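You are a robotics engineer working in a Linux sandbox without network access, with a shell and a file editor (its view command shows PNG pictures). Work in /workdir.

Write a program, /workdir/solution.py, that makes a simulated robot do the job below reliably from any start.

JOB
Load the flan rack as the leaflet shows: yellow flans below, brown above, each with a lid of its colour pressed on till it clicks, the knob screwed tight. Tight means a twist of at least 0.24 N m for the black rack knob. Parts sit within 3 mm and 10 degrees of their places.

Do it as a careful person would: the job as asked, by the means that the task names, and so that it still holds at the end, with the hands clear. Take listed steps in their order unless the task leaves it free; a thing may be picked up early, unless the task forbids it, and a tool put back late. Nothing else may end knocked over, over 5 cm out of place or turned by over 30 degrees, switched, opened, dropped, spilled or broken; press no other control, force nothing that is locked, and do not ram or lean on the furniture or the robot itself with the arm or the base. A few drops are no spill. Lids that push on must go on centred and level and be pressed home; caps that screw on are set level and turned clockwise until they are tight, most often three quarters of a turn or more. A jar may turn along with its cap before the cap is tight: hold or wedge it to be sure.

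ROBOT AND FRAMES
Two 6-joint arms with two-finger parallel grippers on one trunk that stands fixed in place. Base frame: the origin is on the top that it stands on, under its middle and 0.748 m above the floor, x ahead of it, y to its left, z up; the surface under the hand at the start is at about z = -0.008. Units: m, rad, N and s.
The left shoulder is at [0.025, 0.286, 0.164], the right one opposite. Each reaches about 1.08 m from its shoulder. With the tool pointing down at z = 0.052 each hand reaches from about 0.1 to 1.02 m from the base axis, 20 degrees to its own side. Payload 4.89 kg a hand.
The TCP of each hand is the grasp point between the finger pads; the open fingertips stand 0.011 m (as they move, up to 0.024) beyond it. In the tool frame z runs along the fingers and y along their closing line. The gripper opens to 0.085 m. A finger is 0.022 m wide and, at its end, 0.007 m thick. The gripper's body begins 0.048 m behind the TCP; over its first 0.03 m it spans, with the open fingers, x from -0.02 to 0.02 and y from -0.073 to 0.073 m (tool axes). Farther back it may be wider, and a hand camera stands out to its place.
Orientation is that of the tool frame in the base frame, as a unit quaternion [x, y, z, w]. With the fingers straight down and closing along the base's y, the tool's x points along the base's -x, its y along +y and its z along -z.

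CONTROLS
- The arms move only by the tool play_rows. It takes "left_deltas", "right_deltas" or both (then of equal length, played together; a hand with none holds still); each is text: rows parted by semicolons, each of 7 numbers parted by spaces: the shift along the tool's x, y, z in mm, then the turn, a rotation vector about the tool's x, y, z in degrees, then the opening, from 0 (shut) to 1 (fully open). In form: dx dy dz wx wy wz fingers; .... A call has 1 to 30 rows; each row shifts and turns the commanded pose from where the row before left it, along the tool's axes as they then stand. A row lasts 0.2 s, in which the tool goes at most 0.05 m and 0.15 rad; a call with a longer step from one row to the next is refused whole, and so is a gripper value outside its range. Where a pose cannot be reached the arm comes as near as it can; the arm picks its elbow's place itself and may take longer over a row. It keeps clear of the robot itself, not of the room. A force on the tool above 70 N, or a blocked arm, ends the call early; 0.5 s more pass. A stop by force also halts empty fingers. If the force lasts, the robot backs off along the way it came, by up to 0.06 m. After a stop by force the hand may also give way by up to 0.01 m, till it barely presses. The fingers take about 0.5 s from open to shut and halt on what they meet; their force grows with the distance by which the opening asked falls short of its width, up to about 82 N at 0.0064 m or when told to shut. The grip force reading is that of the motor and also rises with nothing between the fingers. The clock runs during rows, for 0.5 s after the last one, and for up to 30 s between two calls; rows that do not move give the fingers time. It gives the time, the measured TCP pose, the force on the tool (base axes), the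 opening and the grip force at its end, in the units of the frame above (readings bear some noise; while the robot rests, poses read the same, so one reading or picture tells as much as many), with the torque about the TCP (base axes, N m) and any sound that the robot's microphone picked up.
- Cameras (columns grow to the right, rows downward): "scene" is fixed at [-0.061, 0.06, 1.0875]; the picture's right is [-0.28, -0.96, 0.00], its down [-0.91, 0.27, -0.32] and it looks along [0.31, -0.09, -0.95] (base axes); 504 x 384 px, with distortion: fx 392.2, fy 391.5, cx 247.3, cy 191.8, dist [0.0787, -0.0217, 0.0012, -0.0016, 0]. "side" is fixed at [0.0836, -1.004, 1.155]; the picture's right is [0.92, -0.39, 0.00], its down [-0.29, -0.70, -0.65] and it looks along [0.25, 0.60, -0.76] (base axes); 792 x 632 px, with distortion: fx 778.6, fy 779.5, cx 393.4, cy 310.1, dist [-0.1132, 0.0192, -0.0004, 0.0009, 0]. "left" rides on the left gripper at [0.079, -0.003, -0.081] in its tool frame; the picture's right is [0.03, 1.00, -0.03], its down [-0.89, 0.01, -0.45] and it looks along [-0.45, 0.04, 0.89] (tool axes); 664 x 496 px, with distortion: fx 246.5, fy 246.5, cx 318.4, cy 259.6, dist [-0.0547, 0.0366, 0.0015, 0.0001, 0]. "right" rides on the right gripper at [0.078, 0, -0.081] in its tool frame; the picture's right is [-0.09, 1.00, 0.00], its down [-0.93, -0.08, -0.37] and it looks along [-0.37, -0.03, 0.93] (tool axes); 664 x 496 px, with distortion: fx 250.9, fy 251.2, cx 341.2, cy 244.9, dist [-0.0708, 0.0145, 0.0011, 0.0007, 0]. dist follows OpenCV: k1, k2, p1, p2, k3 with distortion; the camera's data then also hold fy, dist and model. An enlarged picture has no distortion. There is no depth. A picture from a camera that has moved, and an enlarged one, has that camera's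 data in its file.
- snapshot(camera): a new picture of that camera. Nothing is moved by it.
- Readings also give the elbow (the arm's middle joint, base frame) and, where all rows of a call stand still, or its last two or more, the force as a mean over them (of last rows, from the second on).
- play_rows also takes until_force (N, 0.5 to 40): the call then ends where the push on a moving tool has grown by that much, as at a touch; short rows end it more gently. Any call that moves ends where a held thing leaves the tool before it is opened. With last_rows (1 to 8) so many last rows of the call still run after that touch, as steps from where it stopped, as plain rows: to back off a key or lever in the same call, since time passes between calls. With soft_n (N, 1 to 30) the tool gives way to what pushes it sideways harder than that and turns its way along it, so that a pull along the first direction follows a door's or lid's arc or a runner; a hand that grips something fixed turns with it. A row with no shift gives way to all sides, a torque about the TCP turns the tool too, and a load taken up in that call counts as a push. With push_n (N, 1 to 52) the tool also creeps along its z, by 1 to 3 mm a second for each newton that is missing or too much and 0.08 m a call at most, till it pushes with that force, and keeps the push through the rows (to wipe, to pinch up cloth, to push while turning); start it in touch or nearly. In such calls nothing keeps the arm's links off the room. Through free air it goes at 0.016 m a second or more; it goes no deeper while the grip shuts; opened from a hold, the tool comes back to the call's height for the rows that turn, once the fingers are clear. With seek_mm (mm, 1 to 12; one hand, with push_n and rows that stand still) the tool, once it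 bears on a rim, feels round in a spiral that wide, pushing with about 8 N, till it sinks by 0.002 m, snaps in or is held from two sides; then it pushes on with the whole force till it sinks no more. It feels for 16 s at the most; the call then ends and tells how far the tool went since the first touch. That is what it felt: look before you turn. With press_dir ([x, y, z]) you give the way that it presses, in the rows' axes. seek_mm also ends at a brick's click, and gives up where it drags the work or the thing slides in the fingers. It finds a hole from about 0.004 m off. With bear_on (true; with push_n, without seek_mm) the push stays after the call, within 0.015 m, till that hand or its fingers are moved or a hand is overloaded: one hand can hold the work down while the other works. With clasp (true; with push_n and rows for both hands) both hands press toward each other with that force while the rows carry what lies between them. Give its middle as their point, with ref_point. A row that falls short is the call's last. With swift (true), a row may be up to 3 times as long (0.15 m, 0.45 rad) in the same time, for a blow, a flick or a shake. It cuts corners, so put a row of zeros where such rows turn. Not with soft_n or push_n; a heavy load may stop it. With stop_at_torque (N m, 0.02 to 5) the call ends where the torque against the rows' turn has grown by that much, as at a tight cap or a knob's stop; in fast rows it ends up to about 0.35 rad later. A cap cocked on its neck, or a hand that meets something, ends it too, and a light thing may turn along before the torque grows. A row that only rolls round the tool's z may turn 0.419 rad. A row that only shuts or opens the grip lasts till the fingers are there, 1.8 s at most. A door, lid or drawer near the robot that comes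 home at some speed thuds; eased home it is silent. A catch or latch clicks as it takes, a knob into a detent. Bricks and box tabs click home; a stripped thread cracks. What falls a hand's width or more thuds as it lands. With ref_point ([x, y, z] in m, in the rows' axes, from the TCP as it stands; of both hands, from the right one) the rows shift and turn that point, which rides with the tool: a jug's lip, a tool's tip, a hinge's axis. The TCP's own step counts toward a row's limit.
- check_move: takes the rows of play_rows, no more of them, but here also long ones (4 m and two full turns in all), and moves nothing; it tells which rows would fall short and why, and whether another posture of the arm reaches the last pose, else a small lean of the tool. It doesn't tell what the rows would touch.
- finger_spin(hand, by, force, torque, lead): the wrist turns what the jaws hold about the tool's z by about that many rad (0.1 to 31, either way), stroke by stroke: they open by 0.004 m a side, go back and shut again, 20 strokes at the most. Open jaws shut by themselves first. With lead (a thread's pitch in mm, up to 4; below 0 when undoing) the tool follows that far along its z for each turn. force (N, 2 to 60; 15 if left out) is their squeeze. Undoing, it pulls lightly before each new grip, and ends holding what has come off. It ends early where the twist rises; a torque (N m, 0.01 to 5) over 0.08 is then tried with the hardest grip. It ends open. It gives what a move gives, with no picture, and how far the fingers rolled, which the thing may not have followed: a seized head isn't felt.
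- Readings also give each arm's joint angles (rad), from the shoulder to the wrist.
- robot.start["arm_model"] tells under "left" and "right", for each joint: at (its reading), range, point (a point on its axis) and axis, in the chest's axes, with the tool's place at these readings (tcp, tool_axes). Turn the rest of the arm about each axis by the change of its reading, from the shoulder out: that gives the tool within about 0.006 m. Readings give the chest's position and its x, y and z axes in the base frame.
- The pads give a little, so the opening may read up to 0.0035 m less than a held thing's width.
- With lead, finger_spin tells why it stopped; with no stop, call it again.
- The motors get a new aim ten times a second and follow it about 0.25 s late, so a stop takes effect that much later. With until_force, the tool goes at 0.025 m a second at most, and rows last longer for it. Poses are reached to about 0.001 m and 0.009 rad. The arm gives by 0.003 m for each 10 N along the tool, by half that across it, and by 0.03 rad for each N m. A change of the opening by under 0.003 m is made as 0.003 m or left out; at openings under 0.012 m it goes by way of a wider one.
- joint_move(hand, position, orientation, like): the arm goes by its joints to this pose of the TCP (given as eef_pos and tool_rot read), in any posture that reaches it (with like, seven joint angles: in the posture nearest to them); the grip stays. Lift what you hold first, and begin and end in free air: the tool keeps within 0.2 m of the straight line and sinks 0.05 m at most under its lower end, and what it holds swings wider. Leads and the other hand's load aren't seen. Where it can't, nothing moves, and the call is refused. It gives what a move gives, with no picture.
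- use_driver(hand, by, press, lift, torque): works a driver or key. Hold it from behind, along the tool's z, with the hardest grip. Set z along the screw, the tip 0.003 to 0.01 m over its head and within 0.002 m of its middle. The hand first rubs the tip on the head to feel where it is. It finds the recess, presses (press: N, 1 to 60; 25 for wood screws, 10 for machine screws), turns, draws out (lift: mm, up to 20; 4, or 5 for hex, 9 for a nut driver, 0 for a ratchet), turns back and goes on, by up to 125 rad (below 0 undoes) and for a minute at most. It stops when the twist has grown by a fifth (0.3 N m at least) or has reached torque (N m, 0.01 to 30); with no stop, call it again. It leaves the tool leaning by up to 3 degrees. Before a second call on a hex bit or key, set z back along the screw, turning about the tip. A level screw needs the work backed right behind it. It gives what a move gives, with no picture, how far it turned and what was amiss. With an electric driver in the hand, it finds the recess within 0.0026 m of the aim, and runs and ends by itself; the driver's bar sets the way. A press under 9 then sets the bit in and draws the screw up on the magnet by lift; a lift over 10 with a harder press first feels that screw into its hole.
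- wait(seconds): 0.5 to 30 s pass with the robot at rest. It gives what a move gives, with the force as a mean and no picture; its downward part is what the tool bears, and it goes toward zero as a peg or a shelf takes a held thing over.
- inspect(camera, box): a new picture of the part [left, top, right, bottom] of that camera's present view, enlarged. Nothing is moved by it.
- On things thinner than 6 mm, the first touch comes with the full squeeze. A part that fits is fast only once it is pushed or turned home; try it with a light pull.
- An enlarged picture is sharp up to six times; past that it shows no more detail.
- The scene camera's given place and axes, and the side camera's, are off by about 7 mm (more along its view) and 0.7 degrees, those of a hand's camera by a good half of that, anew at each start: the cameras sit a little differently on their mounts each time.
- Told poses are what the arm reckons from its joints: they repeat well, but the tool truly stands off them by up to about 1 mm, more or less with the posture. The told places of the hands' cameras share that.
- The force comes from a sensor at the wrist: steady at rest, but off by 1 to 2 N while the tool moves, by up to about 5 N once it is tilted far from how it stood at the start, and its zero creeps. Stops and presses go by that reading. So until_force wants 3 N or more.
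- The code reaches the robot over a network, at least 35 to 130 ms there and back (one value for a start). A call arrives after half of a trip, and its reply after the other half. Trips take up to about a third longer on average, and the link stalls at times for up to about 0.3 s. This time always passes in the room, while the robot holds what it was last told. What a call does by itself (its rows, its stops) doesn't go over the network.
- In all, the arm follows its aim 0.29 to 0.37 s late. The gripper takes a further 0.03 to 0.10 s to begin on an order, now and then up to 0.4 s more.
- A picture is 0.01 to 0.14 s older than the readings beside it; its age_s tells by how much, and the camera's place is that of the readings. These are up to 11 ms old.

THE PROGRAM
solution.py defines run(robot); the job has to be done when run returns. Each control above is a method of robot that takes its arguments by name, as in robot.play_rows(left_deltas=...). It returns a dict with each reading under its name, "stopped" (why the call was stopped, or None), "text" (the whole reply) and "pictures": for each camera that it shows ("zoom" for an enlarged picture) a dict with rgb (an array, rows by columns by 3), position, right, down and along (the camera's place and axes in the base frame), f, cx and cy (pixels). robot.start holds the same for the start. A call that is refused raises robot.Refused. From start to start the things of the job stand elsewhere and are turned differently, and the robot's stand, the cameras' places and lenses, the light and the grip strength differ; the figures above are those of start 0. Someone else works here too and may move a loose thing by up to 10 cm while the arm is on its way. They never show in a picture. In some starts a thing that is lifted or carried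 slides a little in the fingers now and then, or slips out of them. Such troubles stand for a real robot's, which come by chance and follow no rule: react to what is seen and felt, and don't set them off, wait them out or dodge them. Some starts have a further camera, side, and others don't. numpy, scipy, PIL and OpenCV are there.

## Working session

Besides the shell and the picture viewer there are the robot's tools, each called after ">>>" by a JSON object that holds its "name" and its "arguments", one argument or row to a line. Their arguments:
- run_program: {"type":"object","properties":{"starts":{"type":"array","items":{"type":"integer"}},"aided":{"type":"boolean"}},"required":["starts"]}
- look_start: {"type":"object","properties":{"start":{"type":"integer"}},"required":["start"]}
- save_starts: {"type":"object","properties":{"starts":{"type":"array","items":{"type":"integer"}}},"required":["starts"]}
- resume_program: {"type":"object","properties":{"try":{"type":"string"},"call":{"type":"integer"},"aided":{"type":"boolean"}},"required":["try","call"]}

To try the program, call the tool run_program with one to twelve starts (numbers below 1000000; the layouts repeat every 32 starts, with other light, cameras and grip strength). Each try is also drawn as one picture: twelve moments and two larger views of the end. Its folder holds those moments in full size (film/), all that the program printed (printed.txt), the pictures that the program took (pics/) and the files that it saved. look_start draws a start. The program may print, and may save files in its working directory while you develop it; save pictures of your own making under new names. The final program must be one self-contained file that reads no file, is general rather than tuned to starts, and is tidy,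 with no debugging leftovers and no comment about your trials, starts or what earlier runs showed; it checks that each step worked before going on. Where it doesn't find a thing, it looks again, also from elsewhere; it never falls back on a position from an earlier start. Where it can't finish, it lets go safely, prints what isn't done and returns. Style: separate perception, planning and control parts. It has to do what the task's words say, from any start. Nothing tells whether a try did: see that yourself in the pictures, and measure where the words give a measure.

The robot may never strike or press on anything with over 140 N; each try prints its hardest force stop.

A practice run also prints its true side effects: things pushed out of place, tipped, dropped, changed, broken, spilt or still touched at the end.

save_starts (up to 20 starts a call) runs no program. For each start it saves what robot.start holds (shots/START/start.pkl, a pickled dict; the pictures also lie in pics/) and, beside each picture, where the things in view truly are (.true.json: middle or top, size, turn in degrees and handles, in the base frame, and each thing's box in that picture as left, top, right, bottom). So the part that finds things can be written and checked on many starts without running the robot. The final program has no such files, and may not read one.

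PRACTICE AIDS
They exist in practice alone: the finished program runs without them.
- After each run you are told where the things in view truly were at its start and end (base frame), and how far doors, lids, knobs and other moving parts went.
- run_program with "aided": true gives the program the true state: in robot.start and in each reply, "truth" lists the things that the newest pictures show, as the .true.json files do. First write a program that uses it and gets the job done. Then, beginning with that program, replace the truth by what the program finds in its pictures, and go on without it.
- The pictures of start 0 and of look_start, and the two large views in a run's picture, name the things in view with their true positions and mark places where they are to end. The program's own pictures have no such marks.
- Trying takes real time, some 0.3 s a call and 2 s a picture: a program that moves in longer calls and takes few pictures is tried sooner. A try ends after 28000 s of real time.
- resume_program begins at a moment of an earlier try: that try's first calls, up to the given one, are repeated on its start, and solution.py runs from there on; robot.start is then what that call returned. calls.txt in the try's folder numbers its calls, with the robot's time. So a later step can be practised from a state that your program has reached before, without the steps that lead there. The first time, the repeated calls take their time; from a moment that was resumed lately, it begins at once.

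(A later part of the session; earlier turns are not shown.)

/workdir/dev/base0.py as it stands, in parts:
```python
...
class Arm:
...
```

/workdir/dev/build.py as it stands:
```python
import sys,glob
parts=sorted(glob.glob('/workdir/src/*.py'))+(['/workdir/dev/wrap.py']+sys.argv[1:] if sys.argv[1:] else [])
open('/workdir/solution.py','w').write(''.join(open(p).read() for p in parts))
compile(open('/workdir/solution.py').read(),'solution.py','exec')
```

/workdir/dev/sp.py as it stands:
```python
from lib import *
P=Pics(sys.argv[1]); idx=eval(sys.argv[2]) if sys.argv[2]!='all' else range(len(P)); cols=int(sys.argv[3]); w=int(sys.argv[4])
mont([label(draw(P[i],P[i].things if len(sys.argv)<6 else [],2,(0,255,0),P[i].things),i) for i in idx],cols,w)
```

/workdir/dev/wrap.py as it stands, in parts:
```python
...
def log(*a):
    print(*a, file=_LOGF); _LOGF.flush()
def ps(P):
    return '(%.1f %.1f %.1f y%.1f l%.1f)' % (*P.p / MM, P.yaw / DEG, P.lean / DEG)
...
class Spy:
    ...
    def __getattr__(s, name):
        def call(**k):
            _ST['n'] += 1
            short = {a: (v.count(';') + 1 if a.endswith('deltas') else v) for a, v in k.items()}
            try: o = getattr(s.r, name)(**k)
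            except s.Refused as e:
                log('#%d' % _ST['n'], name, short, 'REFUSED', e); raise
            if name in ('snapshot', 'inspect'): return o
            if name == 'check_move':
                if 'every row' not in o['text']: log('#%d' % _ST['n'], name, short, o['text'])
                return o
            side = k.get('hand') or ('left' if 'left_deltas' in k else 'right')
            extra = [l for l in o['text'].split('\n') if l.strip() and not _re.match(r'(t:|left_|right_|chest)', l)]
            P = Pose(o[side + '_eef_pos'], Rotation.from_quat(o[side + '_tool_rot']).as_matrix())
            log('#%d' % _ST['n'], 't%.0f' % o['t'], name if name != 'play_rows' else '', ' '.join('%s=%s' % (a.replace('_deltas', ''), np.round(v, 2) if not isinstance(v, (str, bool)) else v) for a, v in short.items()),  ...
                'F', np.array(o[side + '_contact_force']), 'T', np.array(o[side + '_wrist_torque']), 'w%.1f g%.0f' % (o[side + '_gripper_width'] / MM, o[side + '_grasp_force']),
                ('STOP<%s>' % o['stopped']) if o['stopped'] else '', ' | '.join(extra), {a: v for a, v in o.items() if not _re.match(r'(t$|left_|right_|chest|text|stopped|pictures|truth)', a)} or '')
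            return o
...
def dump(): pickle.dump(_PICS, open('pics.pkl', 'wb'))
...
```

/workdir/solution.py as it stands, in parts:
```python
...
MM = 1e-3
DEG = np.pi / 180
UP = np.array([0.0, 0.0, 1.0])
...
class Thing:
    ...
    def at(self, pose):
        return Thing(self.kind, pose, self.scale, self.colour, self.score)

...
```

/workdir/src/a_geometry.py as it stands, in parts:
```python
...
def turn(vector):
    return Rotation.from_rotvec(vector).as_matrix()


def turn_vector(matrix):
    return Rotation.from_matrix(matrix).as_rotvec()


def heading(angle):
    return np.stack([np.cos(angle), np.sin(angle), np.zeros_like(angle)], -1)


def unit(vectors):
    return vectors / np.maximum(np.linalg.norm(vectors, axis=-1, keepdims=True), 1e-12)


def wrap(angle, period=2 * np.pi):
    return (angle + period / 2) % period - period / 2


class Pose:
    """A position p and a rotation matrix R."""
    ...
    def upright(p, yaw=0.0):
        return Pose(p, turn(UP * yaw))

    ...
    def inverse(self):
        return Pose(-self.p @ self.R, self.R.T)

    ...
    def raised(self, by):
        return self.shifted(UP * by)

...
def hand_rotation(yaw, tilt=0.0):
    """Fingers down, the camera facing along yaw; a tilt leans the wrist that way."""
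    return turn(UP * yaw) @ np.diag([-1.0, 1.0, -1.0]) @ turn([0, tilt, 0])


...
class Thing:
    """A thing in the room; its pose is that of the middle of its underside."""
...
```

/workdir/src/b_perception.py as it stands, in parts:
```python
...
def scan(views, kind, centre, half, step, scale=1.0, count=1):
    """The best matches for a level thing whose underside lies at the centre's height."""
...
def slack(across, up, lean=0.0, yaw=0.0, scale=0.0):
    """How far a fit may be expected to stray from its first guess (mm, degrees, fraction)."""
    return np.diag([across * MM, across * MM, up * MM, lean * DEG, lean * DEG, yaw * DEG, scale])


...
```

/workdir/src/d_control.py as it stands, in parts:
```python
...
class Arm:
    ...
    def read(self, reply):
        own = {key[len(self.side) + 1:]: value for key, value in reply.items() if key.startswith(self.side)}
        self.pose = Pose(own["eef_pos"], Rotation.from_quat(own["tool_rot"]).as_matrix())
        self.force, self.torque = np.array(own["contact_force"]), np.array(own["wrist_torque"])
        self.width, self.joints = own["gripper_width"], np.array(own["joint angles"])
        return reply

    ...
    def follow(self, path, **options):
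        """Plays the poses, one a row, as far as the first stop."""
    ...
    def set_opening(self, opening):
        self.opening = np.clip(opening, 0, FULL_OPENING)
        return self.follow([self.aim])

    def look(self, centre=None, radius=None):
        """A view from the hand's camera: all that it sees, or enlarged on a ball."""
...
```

```bash
cd /workdir && cat > dev/x0.py <<'E'

S = 1.024; Z0 = -0.008
RACK = Pose.upright([.2026, -.0914, Z0], 75 * DEG)
def arms(robot):
    L, R = Arm(robot, 'left'), Arm(robot, 'right')
    L.mount_error = Pose([2e-05, -0.00267, 0.00113], turn([0.00115, -0.00189, 0.00068]))
    R.mount_error = Pose([-0.00339, 0.00214, 0.00295], turn([-0.00561, -0.00217, 0.00038]))
    return L, R
def H(p, yaw=0, tilt=0): return Pose(p, hand_rotation(yaw * DEG, tilt * DEG))
def aimed(A, target, dist, yaw, tilt):
    R = hand_rotation(yaw * DEG, tilt * DEG); cam = Pose((0, 0, 0), R) @ A.mount
    d = unit(cam.R @ [0, -0.25, 1])
    return Pose(target - d * dist - cam.p, R)
def go(A, P, *a, **k):
    o = A.go(P, *a, **k); log('      err', (A.pose.p - P.p) / MM, turn_vector(A.pose.R @ P.R.T) / DEG); return o
E
cat > dev/x1.py <<'E'
@spied
def run(robot):
    L, R = arms(robot)
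    pickle.dump({k: robot.start['pictures'][k] for k in ('left', 'right')}, open('startpics.pkl', 'wb'))
    pickle.dump({A.side: (A.mount.p, A.mount.R) for A in (L, R)}, open('mounts.pkl', 'wb'))
    go(R, H([.40, -.42, .32]))
    c = RACK.p + UP * .085
    for yaw, tilt in ((30, -20), (-60, -20), (-150, -20)):
        go(L, aimed(L, c, .26, yaw, tilt), settle=2); L.look(c, .10)
    tier = Pose.upright([.4515, .2539, Z0], 4.6 * DEG)
    g = H(tier.p + UP * .049 * S + heading(100 * DEG) * .003, 100, 40)
    go(L, H([.35, .15, .25], -20, 0)); go(L, g.raised(.08), settle=2)
    v1 = L.look(tier.p, .085)
    T, = fit([Thing('tier', tier, S)], [v1], slack(3, 1, 0, 3)); log(ps(T.pose), T.score)
    L.set_opening(.045)
    g = H(T.pose.p + UP * .049 * S + heading(100 * DEG) * .003, 100, 40)
    go(L, g, .02, settle=2)
    v2 = L.look()
    T, = fit([T], [v1, v2], slack(3, 1, 0, 3)); log(ps(T.pose), T.score)
    L.set_opening(.018); held = L.pose.inverse() @ T.pose
    go(L, g.raised(.18), .03)
    seat = Pose.upright(RACK.p + UP * .0106 * S, RACK.yaw - 120 * DEG)
    go(L, seat.raised(.16) @ held.inverse(), .03, settle=2)
    v = L.look(); T = T.at(L.pose @ held); log(ps(T.pose))
    T, = fit([T], [v], slack(1, 1, 2, 2)); log(ps(T.pose), T.score); held = L.pose.inverse() @ T.pose
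    go(L, seat.raised(.145) @ held.inverse(), settle=2)
    L.look(); L.look(T.top, .015)
    go(L, seat.raised(.125) @ held.inverse(), .003, until_force=4)
    go(L, seat.raised(.09) @ held.inverse(), .003, until_force=4)
    L.look()
    go(L, seat.raised(-.003) @ held.inverse(), .005, until_force=4)
    L.follow([L.aim] * 2)
    L.look()
    L.set_opening(.045)
    go(L, L.aim @ Pose([0, 0, -.06]), .02); L.look()
    go(L, L.aim.raised(.1)); L.look(c, .1)
E
python dev/build.py dev/x0.py dev/x1.py
```

```text
(no output)
```

>>> {"name": "run_program", "arguments": {
  "starts": [0]
}}

```text
start 0: the program ran to its end; ended at 47 s after 31 calls; force stops 0; side effects: none; picture: runs/007_start0/film.png
truly, at the start (base frame, m): rack foot middle [0.203, -0.091, 0.068], turned 105.0 degrees; three-cup tier middle [0.462, 0.255, 0.02], turned -86.0 degrees; three-cup tier middle [0.574, -0.408, 0.02], turned -52.0 degrees; egg flan middle [0.205, 0.262, 0.019], turned 29.0 degrees; egg flan middle [0.281, 0.122, 0.019], turned -82.0 degrees; egg flan middle [0.28, 0.024, 0.019], turned 142.0 degrees; coffee flan middle [0.295, 0.266, 0.019], turned 0.0 degrees; coffee flan middle [0.186, 0.176, 0.019], turned -45.0 degrees; coffee flan middle [0.186, 0.075, 0.019], turned 97.0 degrees; spoked lid guard middle [0.412, -0.04, 0.001], turned -81.0 degrees; yellow flan lid middle [0.289, -0.437, 0.004], turned -125.0 degrees; yellow flan lid middle [0.372, -0.404, 0.004], turned 75.0 degrees; yellow flan lid middle [0.244, -0.24, 0.004], turned -85.0 degrees; brown flan lid middle [0.33, -0.338, 0.004], turned -141.0 degrees; brown flan lid middle [0.163, -0.299, -0.002], turned -7.0 degrees; brown flan lid middle [0.319, -0.259, 0.004],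 turned 110.0 degrees
truly, at the end (base frame, m): rack foot middle [0.203, -0.091, 0.068], turned 105.0 degrees; three-cup tier middle [0.211, -0.098, 0.031], turned -134.0 degrees; three-cup tier middle [0.574, -0.408, 0.02], turned -52.0 degrees; egg flan middle [0.205, 0.262, 0.019], turned 29.0 degrees; egg flan middle [0.281, 0.122, 0.019], turned -82.0 degrees; egg flan middle [0.28, 0.024, 0.019], turned 142.0 degrees; coffee flan middle [0.295, 0.266, 0.019], turned 0.0 degrees; coffee flan middle [0.186, 0.176, 0.019], turned -45.0 degrees; coffee flan middle [0.186, 0.075, 0.019], turned 97.0 degrees; spoked lid guard middle [0.412, -0.04, 0.001], turned -81.0 degrees; yellow flan lid middle [0.289, -0.437, 0.004], turned -125.0 degrees; yellow flan lid middle [0.372, -0.404, 0.004], turned 75.0 degrees; yellow flan lid middle [0.244, -0.24, 0.004], turned -85.0 degrees; brown flan lid middle [0.33, -0.338, 0.004], turned -141.0 degrees; brown flan lid middle [0.163, -0.299, -0.002], turned -7.0 degrees; brown flan lid middle [0.319, -0.259, 0.004], turned 110.0 degrees
```

```bash
cd /workdir && cat runs/007_start0/dev.txt | cut -c1-330; tail -5 runs/007_start0/calls.txt | cut -c1-200; cd dev && python sp.py 007 all 4 500
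```

```text
#1 t2  right=5 (399.6 -420.1 319.3 y-0.0 t0.2) F [ 0.2 -0.5  0. ] T [0.07 0.04 0.  ] w85.1 g0  right joints allow a turn about the tool's z of: [3.316, -2.618] {"right joints allow a turn about the tool's z of": [3.316, -2.618]}
      err [-0.4 -0.1 -0.7] [0.23 0.   0.  ]
#2 t5  left=13 (172.0 -117.4 245.6 y30.0 t20.1) F [ 0.2 -0.2  0. ] T [0.05 0.05 0.01] w85.1 g0  left joints allow a turn about the tool's z of: [4.712, -1.222] {"left joints allow a turn about the tool's z of": [4.712, -1.222]}
      err [-0.1  -0.08 -0.59] [-0.07 -0.17 -0.01]
#3 pic 0 left f609
#4 t9  left=14 (176.5 -61.6 245.8 y-59.9 t20.1) F [-0.3 -0.9  0.6] T [ 0.15 -0.02  0.01] w85.1 g0  left joints allow a turn about the tool's z of: [2.967, -2.967] {"left joints allow a turn about the tool's z of": [2.967, -2.967]}
      err [-0.18 -0.7  -0.39] [-0.02 -0.2   0.08]
#5 pic 1 left f608
#6 t13  left=14 (233.0 -65.5 246.0 y-150.1 t20.0) F [-1.   0.7 -0.1] T [-0.12 -0.12  0.05] w85.1 g0  left joints allow a turn about the tool's z of: [1.222, -4.887] {"left joints allow a turn about the tool's z of": [1.222, -4.887]}
      err [-0.1  -0.02 -0.19] [-0.03  0.03 -0.09]
#7 pic 2 left f609
#8 t17  left=17 (350.4 149.6 250.0 y-20.1 t0.3) F [-0.2 -0.9  0.3] T [ 0.12 -0.03 -0.01] w85.1 g0  left joints allow a turn about the tool's z of: [2.967, -2.967] {"left joints allow a turn about the tool's z of": [2.967, -2.967]}
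      err [ 0.4 -0.4  0. ] [ 0.15  0.21 -0.15]
#9 t21  left=18 (451.6 256.3 122.4 y100.0 t40.0) F [-1.   0.2  0.4] T [ 0.01 -0.1   0.05] w85.1 g0  left joints allow a turn about the tool's z of: [4.363, -1.571] {"left joints allow a turn about the tool's z of": [4.363, -1.571]}
      err [ 0.62 -0.55  0.22] [-0.02  0.17 -0.05]
#10 pic 3 left f672
(451.8 253.3 -6.9 y4.5 l0.0) 0.6850052080205463
#11 t23  left=1 (451.5 256.2 122.4 y100.0 t40.0) F [-0.9  0.   0.4] T [ 0.03 -0.09  0.06] w45.2 g0  left joints allow a turn about the tool's z of: [4.363, -1.571] {"left joints allow a turn about the tool's z of": [4.363, -1.571]}
#12 t25  left=6 (451.8 256.2 43.3 y100.0 t40.0) F [-0.7 -0.3  1.6] T [ 0.18 -0.07  0.06] w45.2 g0  left joints allow a turn about the tool's z of: [4.363, -1.571] {"left joints allow a turn about the tool's z of": [4.363, -1.571]}
      err [ 0.56 -0.1  -0.  ] [-0.02  0.17 -0.05]
#13 pic 4 left f246
(451.8 253.4 -7.3 y4.5 l0.0) 0.6381300447654358
#14 t27  left=1 (451.2 255.5 43.5 y100.0 t40.0) F [-0.7  0.3  1. ] T [ 0.04 -0.06  0.05] w23.6 g47  left joints allow a turn about the tool's z of: [4.363, -1.571] {"left joints allow a turn about the tool's z of": [4.363, -1.571]}
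#15 t29  left=6 (451.3 256.3 223.6 y100.0 t40.0) F [-0.7 -0.2 -0.3] T [ 0.06 -0.06  0.03] w23.6 g47  left joints allow a turn about the tool's z of: [4.363, -1.571] {"left joints allow a turn about the tool's z of": [4.363, -1.571]}
      err [ 0.06 -0.    0.3 ] [-0.02  0.17 -0.05]
#16 t33  left=17 (203.5 -89.6 213.0 y50.5 t39.8) F [-0.8  0.4  0.7] T [ 0.06 -0.21  0.08] w23.6 g46  left joints allow a turn about the tool's z of: [4.538, -1.396] {"left joints allow a turn about the tool's z of": [4.538, -1.396]}
      err [-0.27  0.01 -0.69] [0.32 0.04 0.02]
#17 pic 5 left f246
(202.3 -91.1 162.2 y-45.0 l0.3)
(201.6 -92.0 161.7 y-44.8 l0.1) 0.6769274721351315
#18 t35  left=3 (204.6 -88.8 198.9 y50.5 t39.7) F [ 0.   0.4 -0.1] T [-0.01 -0.06  0.05] w23.6 g47  left joints allow a turn about the tool's z of: [4.538, -1.396] {"left joints allow a turn about the tool's z of": [4.538, -1.396]}
      err [ 0.07  0.19 -0.26] [ 0.02 -0.22  0.22]
#19 pic 6 left f246
#20 pic 7 left f1472
#21 t37  left=7 until_force=4 (203.8 -88.7 179.2 y50.5 t39.8) F [-0.9  0.8  0.7] T [ 0.02 -0.2   0.12] w23.6 g47  left joints allow a turn about the tool's z of: [4.538, -1.396] {"left joints allow a turn about the tool's z of": [4.538, -1.396]}
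      err [-0.73  0.29  0.04] [-0.03 -0.12  0.21]
#22 t40  left=12 until_force=4 (204.7 -88.8 151.1 y50.6 t39.9) F [-1.   0.4 -0.4] T [-0.06 -0.24  0.14] w23.6 g46 STOP<stopped in row 12 (left hand): the force on the tool changed by as much as was asked; the commanded pose now lies on the row's line, as far along as the tool got> left joints allow a turn about the tool's z of: 
      err [0.17 0.19 6.94] [-0.28 -0.36  0.33]
#23 pic 8 left f246
#24 t42  left=20 until_force=4 (204.8 -88.6 145.6 y50.1 t40.0) F [-0.5 -1.7 -1.7] T [-0.08 -0.17  0.08] w23.6 g47 STOP<stopped in row 4 (left hand): the force on the tool changed by as much as was asked; the commanded pose now lies on the row's line, as far along as the tool got> left joints allow a turn about the tool's z of: [
      err [ 0.27  0.39 94.44] [-0.11  0.04 -0.2 ]
#25 t43  left=2 (204.6 -88.6 145.6 y50.1 t39.9) F [ 1.3 -0.9 -0.8] T [-0.12 -0.31  0.11] w23.6 g46  left joints allow a turn about the tool's z of: [4.538, -1.396] {"left joints allow a turn about the tool's z of": [4.538, -1.396]}
#26 pic 9 left f246
#27 t44  left=1 (203.8 -88.4 145.8 y50.1 t39.8) F [-0.5  0.5  0.4] T [-0.03 -0.11  0.05] w45.2 g0  left joints allow a turn about the tool's z of: [4.538, -1.396] {"left joints allow a turn about the tool's z of": [4.538, -1.396]}
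#28 t46  left=3 (228.7 -58.9 191.5 y50.1 t39.8) F [-0.7  0.6  0.6] T [-0.02 -0.12  0.06] w45.2 g0  left joints allow a turn about the tool's z of: [4.538, -1.571] {"left joints allow a turn about the tool's z of": [4.538, -1.571]}
      err [-1.05  0.32 -0.08] [ 0.14 -0.05 -0.02]
#29 pic 10 left f246
#30 t47  left=3 (228.9 -59.2 291.6 y50.2 t39.7) F [-0.9  0.3  0.5] T [-0.01 -0.14  0.07] w45.2 g0  left joints allow a turn about the tool's z of: [4.538, -1.571] {"left joints allow a turn about the tool's z of": [4.538, -1.571]}
      err [-0.85  0.02  0.02] [ 0.22 -0.13  0.09]
#31 pic 11 left f795
27 44.1 s play_rows
28 45.5 s play_rows
29 45.6 s snapshot
30 47.0 s play_rows
31 47.1 s inspect
```

View /workdir/dev/m.png

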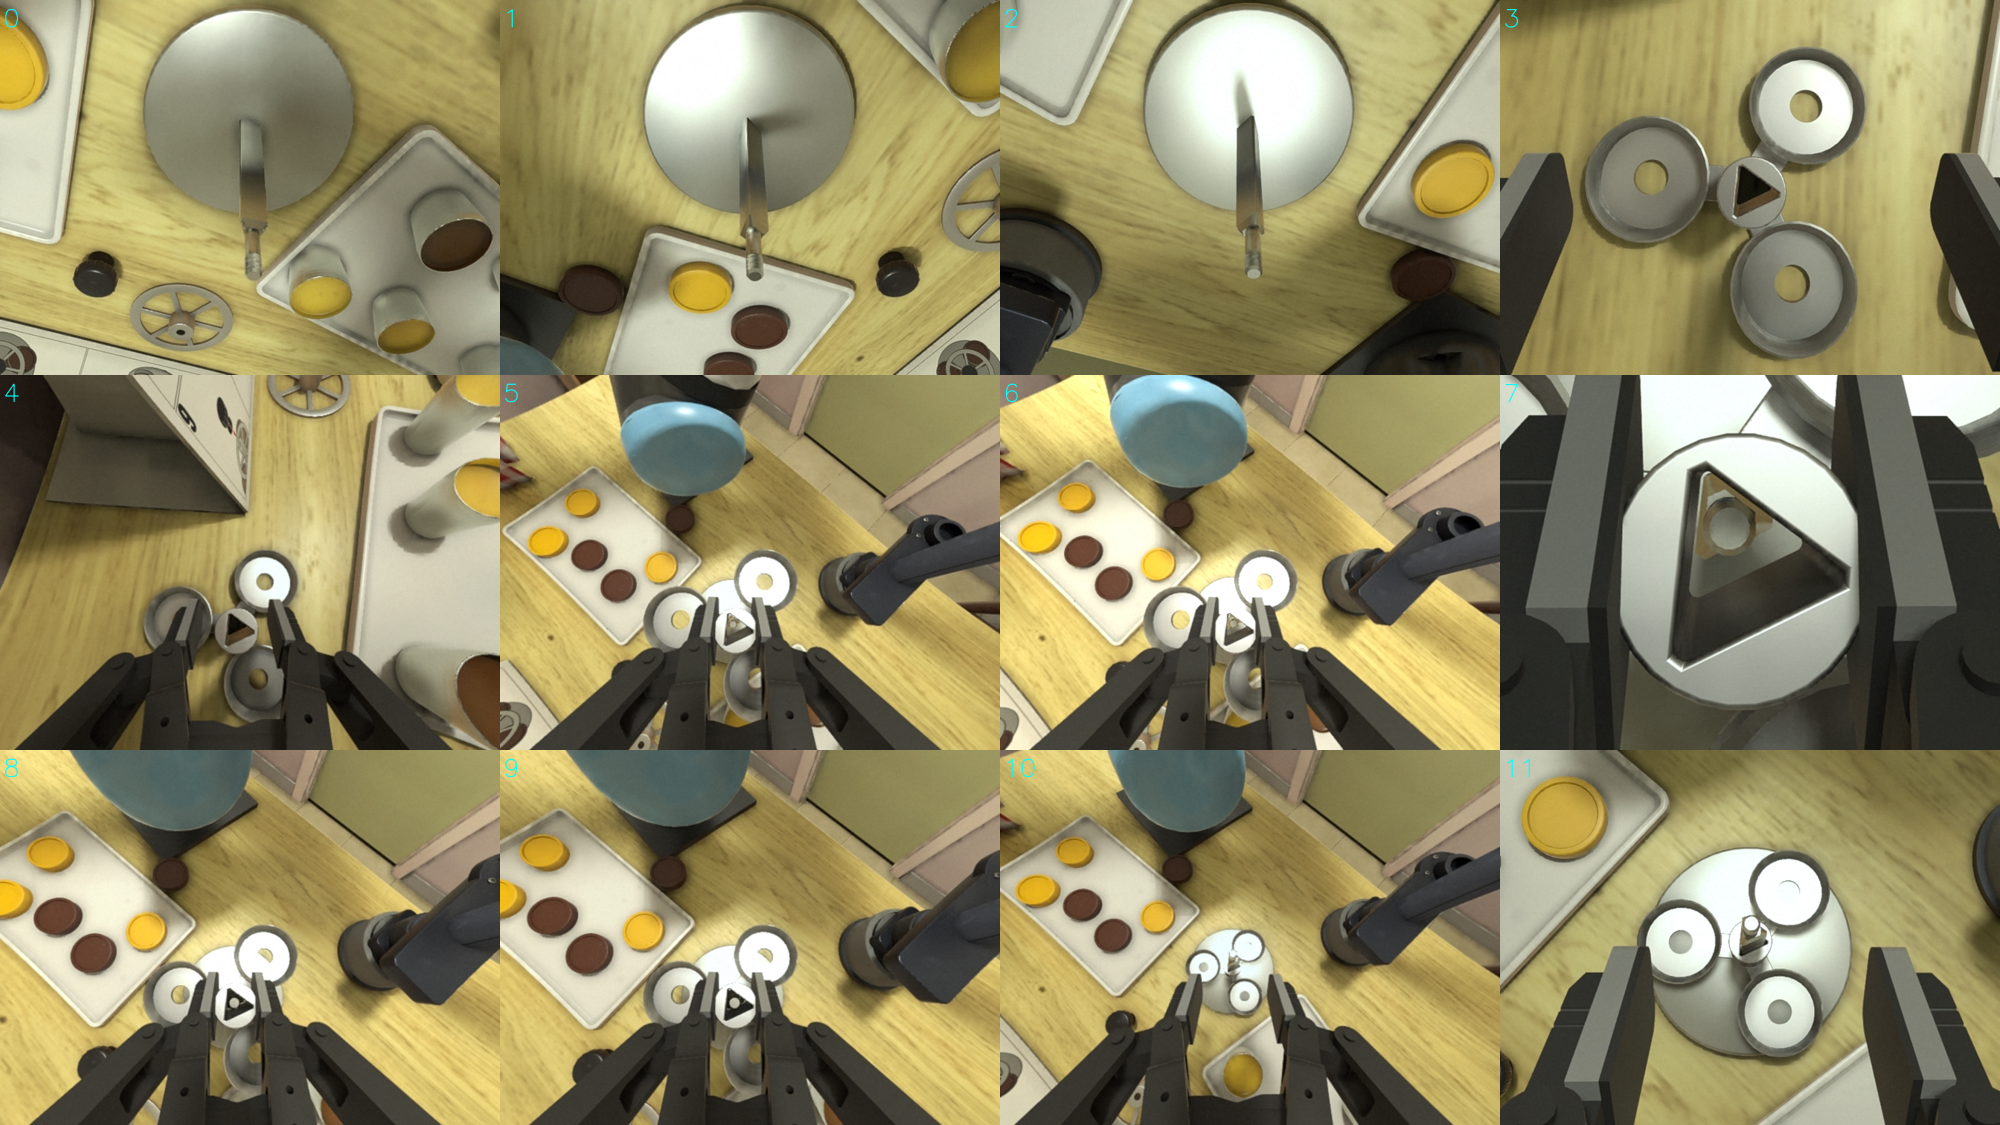

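```bash
cd /workdir && python - <<'E'
s=open('dev/wrap.py').read()
s=s.replace("r'(t:|left_|right_|chest)'","r'(t:|left|right|chest|stopped)'").replace("r'(t$|left_|right_|chest|text|stopped|pictures|truth)'","r'(t$|left|right|chest|text|stopped|pictures|truth)'")
s=s.replace("('STOP<%s>' % o['stopped'])","('STOP<%s>' % o['stopped'].replace('the force on the tool changed by as much as was asked','touch').replace(\"; the commanded pose now lies on the row's line, as far along as the tool got\",' ~').replace('stopped in ',''))")
open('dev/wrap.py','w').write(s)
import pickle
M=pickle.load(open('runs/007_start0/mounts.pkl','rb')); P=pickle.load(open('runs/007_start0/startpics.pkl','rb'))
t='\nMOUNTS = %r\nLENS = %r\n'%({k:(v[0].tolist(),v[1].tolist()) for k,v in M.items()},{k:{a:(b.tolist() if hasattr(b,'tolist') else b) for a,b in v.items() if a!='rgb'} for k,v in P.items()})
s=open('dev/x0.py').read()
s=t+s.replace("    L, R = Arm(robot, 'left'), Arm(robot, 'right')\n","    robot.start['pictures'] = {k: dict(v, rgb=np.zeros((496, 664, 3), np.uint8)) for k, v in LENS.items()}\n    if 'left_eef_pos' not in robot.start: robot.start = dict(robot.wait(seconds=.5), pictures=robot.start['pictures'])\n    L, R = Arm(robot, 'left'), Arm(robot, 'right')\n    for A in (L, R): A.mount = Pose(*MOUNTS[A.side]); A.opening = min(A.width, .085)\n")
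open('dev/x0.py','w').write(s)
E
cat > dev/x2.py <<'E'
@spied
def run(robot):
    _ST['n'] = 18
    L, R = arms(robot); L.opening = .018
    top = L.aim
    go(L, top.raised(-.15), .005, until_force=10, soft_n=2)
    L.follow([L.aim] * 2)
    L.look()
    L.set_opening(.045)
    go(L, L.aim @ Pose([0, 0, -.06]), .02)
    go(L, L.aim.raised(.1))
    for (x, y), cup, yaw, sq in (((.2812, .0239), 75, -105 + 35, 1.5), ((.2814, .1209), -45, -45 + 30, 3), ((.205, .2615), 195, 15 - 35, 2)):
        F = Thing('flan', Pose([x, y, Z0 + .006]), S)
        L.opening = .07
        go(L, H([x, y, .2], -20)); go(L, H(F.top + UP * .07, -20), settle=2); v1 = L.look()
        F, = scan([v1], 'flan', F.pose.p, .06, .001, S); log(ps(F.pose), F.score)
        F, = fit([F], [v1], slack(3, 1)); log(ps(F.pose), F.score)
        go(L, H(F.top + UP * .008, -20), .02, settle=2); v2 = L.look(F.top, .05)
        F, = fit([F], [v1, v2], slack(3, 1)); log(ps(F.pose), F.score)
        L.set_opening(.05 * S - sq * MM); held = L.pose.inverse() @ F.pose
        go(L, L.aim.raised(.17), .03)
        seat = RACK.p + heading(cup * DEG) * .044 * S + UP * .0141 * S
        Rr = hand_rotation(yaw * DEG); g = Pose(seat - Rr @ held.p, Rr)
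        go(L, g.raised(.16), .03, settle=2); L.look()
        go(L, g.raised(.03), .03, settle=2); v = L.look(seat + UP * .05, .07)
        F = F.at(L.pose @ held); log(ps(F.pose)); F, = fit([F], [v], slack(1, 1)); log(ps(F.pose), F.score)
        go(L, g.raised(-.004), .003, until_force=4)
        L.follow([L.aim] * 2)
        L.set_opening(.066)
        go(L, g.raised(.06), .03, settle=2); L.look(seat + UP * .03, .08)
        go(L, g.raised(.15))
    go(L, H([.38, .35, .3]))
E
python dev/build.py dev/x0.py dev/x2.py
```

```text
(no output)
```

>>> {"name": "resume_program", "arguments": {
  "try": "007_start0",
  "call": 18
}}

```text
start 0: the program ran to its end; ended at 122 s after 58 calls; force stops 0; side effects: none; picture: runs/008_start0/film.png
truly, at the start (base frame, m): rack foot middle [0.203, -0.091, 0.068], turned 105.0 degrees; three-cup tier middle [0.462, 0.255, 0.02], turned -86.0 degrees; three-cup tier middle [0.574, -0.408, 0.02], turned -52.0 degrees; egg flan middle [0.205, 0.262, 0.019], turned 29.0 degrees; egg flan middle [0.281, 0.122, 0.019], turned -82.0 degrees; egg flan middle [0.28, 0.024, 0.019], turned 142.0 degrees; coffee flan middle [0.295, 0.266, 0.019], turned 0.0 degrees; coffee flan middle [0.186, 0.176, 0.019], turned -45.0 degrees; coffee flan middle [0.186, 0.075, 0.019], turned 97.0 degrees; spoked lid guard middle [0.412, -0.04, 0.001], turned -81.0 degrees; yellow flan lid middle [0.289, -0.437, 0.004], turned -125.0 degrees; yellow flan lid middle [0.372, -0.404, 0.004], turned 75.0 degrees; yellow flan lid middle [0.244, -0.24, 0.004], turned -85.0 degrees; brown flan lid middle [0.33, -0.338, 0.004], turned -141.0 degrees; brown flan lid middle [0.163, -0.299, -0.002], turned -7.0 degrees; brown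 flan lid middle [0.319, -0.259, 0.004], turned 110.0 degrees
truly, at the end (base frame, m): rack foot middle [0.203, -0.091, 0.068], turned 105.0 degrees; three-cup tier middle [0.211, -0.099, 0.031], turned -136.0 degrees; three-cup tier middle [0.574, -0.408, 0.02], turned -52.0 degrees; egg flan middle [0.205, 0.262, 0.019], turned 29.0 degrees; egg flan middle [0.235, -0.124, 0.029], turned -77.0 degrees; egg flan middle [0.215, -0.048, 0.029], turned 92.0 degrees; coffee flan middle [0.295, 0.266, 0.019], turned 0.0 degrees; coffee flan middle [0.186, 0.176, 0.019], turned -45.0 degrees; coffee flan middle [0.186, 0.075, 0.019], turned 97.0 degrees; spoked lid guard middle [0.412, -0.04, 0.001], turned -81.0 degrees; yellow flan lid middle [0.289, -0.437, 0.004], turned -125.0 degrees; yellow flan lid middle [0.372, -0.404, 0.004], turned 75.0 degrees; yellow flan lid middle [0.244, -0.24, 0.004], turned -85.0 degrees; brown flan lid middle [0.33, -0.338, 0.004], turned -141.0 degrees; brown flan lid middle [0.163, -0.299, -0.002], turned -7.0 degrees; brown flan lid middle [0.319, -0.259, 0.004], turned 110.0 degrees
```

```bash
cd /workdir && cat runs/008_start0/dev.txt | grep -v "err \[" | cut -c1-260; cd dev && python sp.py 008 all 4 500
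```

```text
#19 t41  left=30 until_force=10 soft_n=2 (204.7 -89.4 56.0 y50.3 t39.8) F [-1.   0.2  0.1] T [ 0.   -0.13  0.07] w23.6 g47 STOP<row 30 (left hand): touch ~>  
#20 t43  left=2 (204.5 -89.5 55.9 y50.5 t39.8) F [-1.2 -0.1 -0.4] T [ 0.03 -0.17  0.08] w23.6 g47   
#21 pic 0 left f246
#22 t44  left=1 (204.5 -89.5 55.9 y50.5 t39.8) F [-1.  -0.2  0.3] T [ 0.04 -0.15  0.05] w45.2 g0   
#23 t45  left=3 (228.8 -59.3 102.2 y50.5 t39.8) F [-0.6  1.1  0.3] T [-0.11 -0.1   0.1 ] w45.2 g0   
#24 t47  left=3 (228.2 -59.4 201.6 y50.5 t39.7) F [-0.4  0.3  0.6] T [ 0.02 -0.1   0.05] w45.2 g0   
#25 t50  left=10 (281.4 23.2 200.6 y-19.9 t0.3) F [0.2 0.5 0.6] T [-0.06  0.02  0.01] w70.3 g0   
#26 t51  left=4 (280.8 23.6 110.6 y-19.9 t0.3) F [0.  0.7 0.1] T [-0.1   0.03  0.02] w70.3 g0   
#27 pic 1 left f246
(279.2 23.9 -2.0 y0.0 l0.0) 0.8757421374320984
(280.0 23.8 -2.2 y0.0 l0.0) 0.8324232621917633
#28 t53  left=6 (279.3 24.1 48.5 y-19.9 t0.3) F [-0.3 -0.3 -0.6] T [ 0.04 -0.04  0.01] w70.3 g0   
#29 pic 2 left f558
(279.9 23.8 -2.4 y0.0 l0.0) 0.8449394721891763
#30 t55  left=1 (279.3 24.1 48.7 y-19.9 t0.3) F [0.  0.  0.7] T [0.   0.03 0.01] w50.9 g3   
#31 t57  left=6 (279.6 24.2 217.4 y-19.9 t0.3) F [ 0.3  0.4 -0.9] T [-0.05  0.05 -0.01] w50.9 g3   
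#32 t60  left=9 (214.6 -47.6 217.2 y-69.8 t0.1) F [-0.4  0.5 -0.8] T [-0.07 -0.04  0.  ] w50.9 g2   
#33 pic 3 left f246
#34 t62  left=7 (215.1 -46.7 87.1 y-69.6 t0.1) F [-0.1  0.5 -0.2] T [-0.07 -0.01  0.02] w50.9 g3   
#35 pic 4 left f466
(215.0 -47.6 36.0 y-49.7 l0.5)
(214.4 -46.8 36.8 y-49.7 l0.5) 0.7256779247544649
#36 t65  left=12 until_force=4 (214.1 -46.7 57.1 y-69.8 t0.0) F [-0.2  0.8  0. ] T [-0.1  -0.04  0.02] w50.9 g3 STOP<row 12 (left hand): touch ~>  
#37 t66  left=2 (214.2 -46.7 57.2 y-69.6 t0.1) F [-0.8  0.9 -0.4] T [-0.11 -0.1   0.02] w50.9 g2   
#38 t68  left=1 (214.2 -46.7 57.1 y-69.6 t0.1) F [-0.5  0.7  0.2] T [-0.08 -0.07  0.01] w66.9 g0   
#39 t69  left=5 (214.3 -46.8 118.8 y-70.3 t0.1) F [-0.4 -0.2 -0.7] T [ 0.03 -0.04 -0.01] w66.9 g0   
#40 pic 5 left f547
#41 t71  left=3 (214.4 -47.7 208.4 y-70.2 t0.2) F [-0.6 -0.4 -0.3] T [ 0.06 -0.08 -0.01] w66.9 g0   
#42 t73  left=7 (282.0 120.2 201.0 y-20.1 t0.1) F [-0.6 -0.7 -0.2] T [ 0.11 -0.08  0.  ] w70.7 g0   
#43 t75  left=4 (281.9 120.6 110.8 y-20.3 t0.2) F [-0.6  0.1  0.4] T [-0.01 -0.08  0.04] w70.7 g0   
#44 pic 6 left f246
(280.4 121.9 -2.0 y0.0 l0.0) 0.8919355869293213
(280.8 121.6 -2.1 y0.0 l0.0) 0.8459980705093509
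#45 t77  left=6 (280.9 120.8 49.4 y-20.3 t0.2) F [-0.5 -0.5 -0.2] T [ 0.07 -0.07  0.02] w70.7 g0   
#46 pic 7 left f558
(280.8 121.7 -2.3 y0.0 l0.0) 0.8388178399510742
#47 t78  left=1 (280.8 120.8 49.8 y-20.3 t0.1) F [-0.8  0.6  3.1] T [-0.03  0.    0.  ] w50.9 g22   
#48 t80  left=6 (280.8 121.0 218.8 y-20.3 t0.2) F [-0.5 -0.1 -0.9] T [ 0.01 -0.06 -0.01] w50.9 g21   
#49 t84  left=11 (234.6 -125.1 218.1 y-15.1 t0.4) F [-0.6  0.7 -1.2] T [-0.09 -0.07  0.01] w50.9 g22   
#50 pic 8 left f246
#51 t86  left=7 (234.3 -124.5 88.1 y-15.1 t0.0) F [ 0.  -0.7 -1.3] T [0.09 0.   0.02] w50.9 g22   
#52 pic 9 left f467
(234.2 -123.7 36.0 y5.2 l0.1)
(234.0 -124.7 36.0 y5.2 l0.1) 0.883059923139573
#53 t89  left=12 until_force=4 (234.5 -124.1 59.1 y-15.1 t0.0) F [-0.8 -0.5  1.3] T [ 0.11 -0.09  0.02] w50.9 g22 STOP<row 12 (left hand): touch ~>  
#54 t90  left=2 (234.5 -124.1 59.1 y-15.1 t0.0) F [-0.8 -0.1  0.8] T [ 0.04 -0.11  0.01] w50.9 g21   
#55 t92  left=1 (234.5 -124.1 59.1 y-15.1 t0.0) F [-0.6 -0.4  0.6] T [ 0.04 -0.08  0.01] w66.1 g0   
#56 t93  left=4 (234.5 -124.3 118.8 y-15.1 t0.0) F [-0.7 -0.4 -0.2] T [ 0.05 -0.08  0.  ] w66.1 g0   
#57 pic 10 left f545
#58 t95  left=3 (234.5 -124.8 208.9 y-15.1 t0.1) F [-0.3  0.2 -0.2] T [-0.03 -0.03  0.  ] w66.1 g0   
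#59 t97  left=9 (205.4 261.0 200.5 y-20.0 t0.3) F [-0.4  0.   0.7] T [ 0.01 -0.07  0.03] w69.9 g0   
#60 t99  left=4 (204.9 261.1 112.2 y-20.0 t0.1) F [0.2 0.3 1.2] T [-0.05  0.04  0.03] w69.9 g0   
#61 pic 11 left f246
(205.0 260.5 -2.0 y0.0 l0.0) 0.9011842012405396
(205.1 261.0 -2.1 y0.0 l0.0) 0.8198330884607675
#62 t100  left=6 (204.9 261.1 112.2 y-20.0 t0.1) F [-0.1  0.3  1.2] T [-0.04 -0.01  0.02] w69.9 g0   
#63 pic 12 left f838
(205.1 260.9 -1.9 y0.0 l0.0) 0.8511005252227791
#64 t102  left=1 (204.9 261.1 112.2 y-20.0 t0.1) F [0.1 0.2 1. ] T [-0.03  0.02  0.03] w48.6 g0   
#65 t104  left=6 (205.3 260.6 281.7 y-20.0 t0.1) F [-0.5  0.3 -0.1] T [-0.05 -0.05 -0.02] w48.6 g0   
#66 t108  left=15 (157.8 -102.8 343.0 y-20.0 t0.2) F [0.5 0.6 0.2] T [-0.09  0.09 -0.01] w48.6 g0   
#67 pic 13 left f246
#68 t110  left=7 (158.4 -102.6 213.8 y-20.0 t0.1) F [ 0.1  0.4 -0.1] T [-0.06  0.03  0.  ] w48.6 g0   
#69 pic 14 left f867
(158.4 -103.0 99.7 y0.0 l0.2)
(158.7 -103.6 99.8 y0.0 l0.2) 0.17635388726225207
#70 t113  left=12 until_force=4 (158.3 -102.7 179.8 y-20.0 t0.1) F [-0.3  0.2 -0.5] T [-0.03 -0.04  0.01] w48.6 g0   
#71 t114  left=2 (158.3 -102.7 179.7 y-20.0 t0.1) F [-0.4 -0.3 -0.6] T [ 0.05 -0.06  0.02] w48.6 g0   
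#72 t116  left=1 (158.3 -102.7 179.7 y-20.0 t0.1) F [-0.6  0.2 -0.5] T [-0.03 -0.09  0.02] w66.1 g0   
#73 t118  left=5 (157.9 -102.5 244.2 y-20.0 t0.1) F [-0.6 -0.3  0.2] T [ 0.05 -0.07 -0.02] w66.1 g0   
#74 pic 15 left f894
#75 t119  left=3 (158.2 -102.6 334.3 y-20.0 t0.0) F [-0.1 -0.8 -0.2] T [ 0.13  0.   -0.01] w66.1 g0   
#76 t122  left=12 (379.3 349.2 364.5 y-0.0 t0.1) F [-0.8  0.4 -0.3] T [-0.07 -0.13  0.01] w66.1 g0   
```

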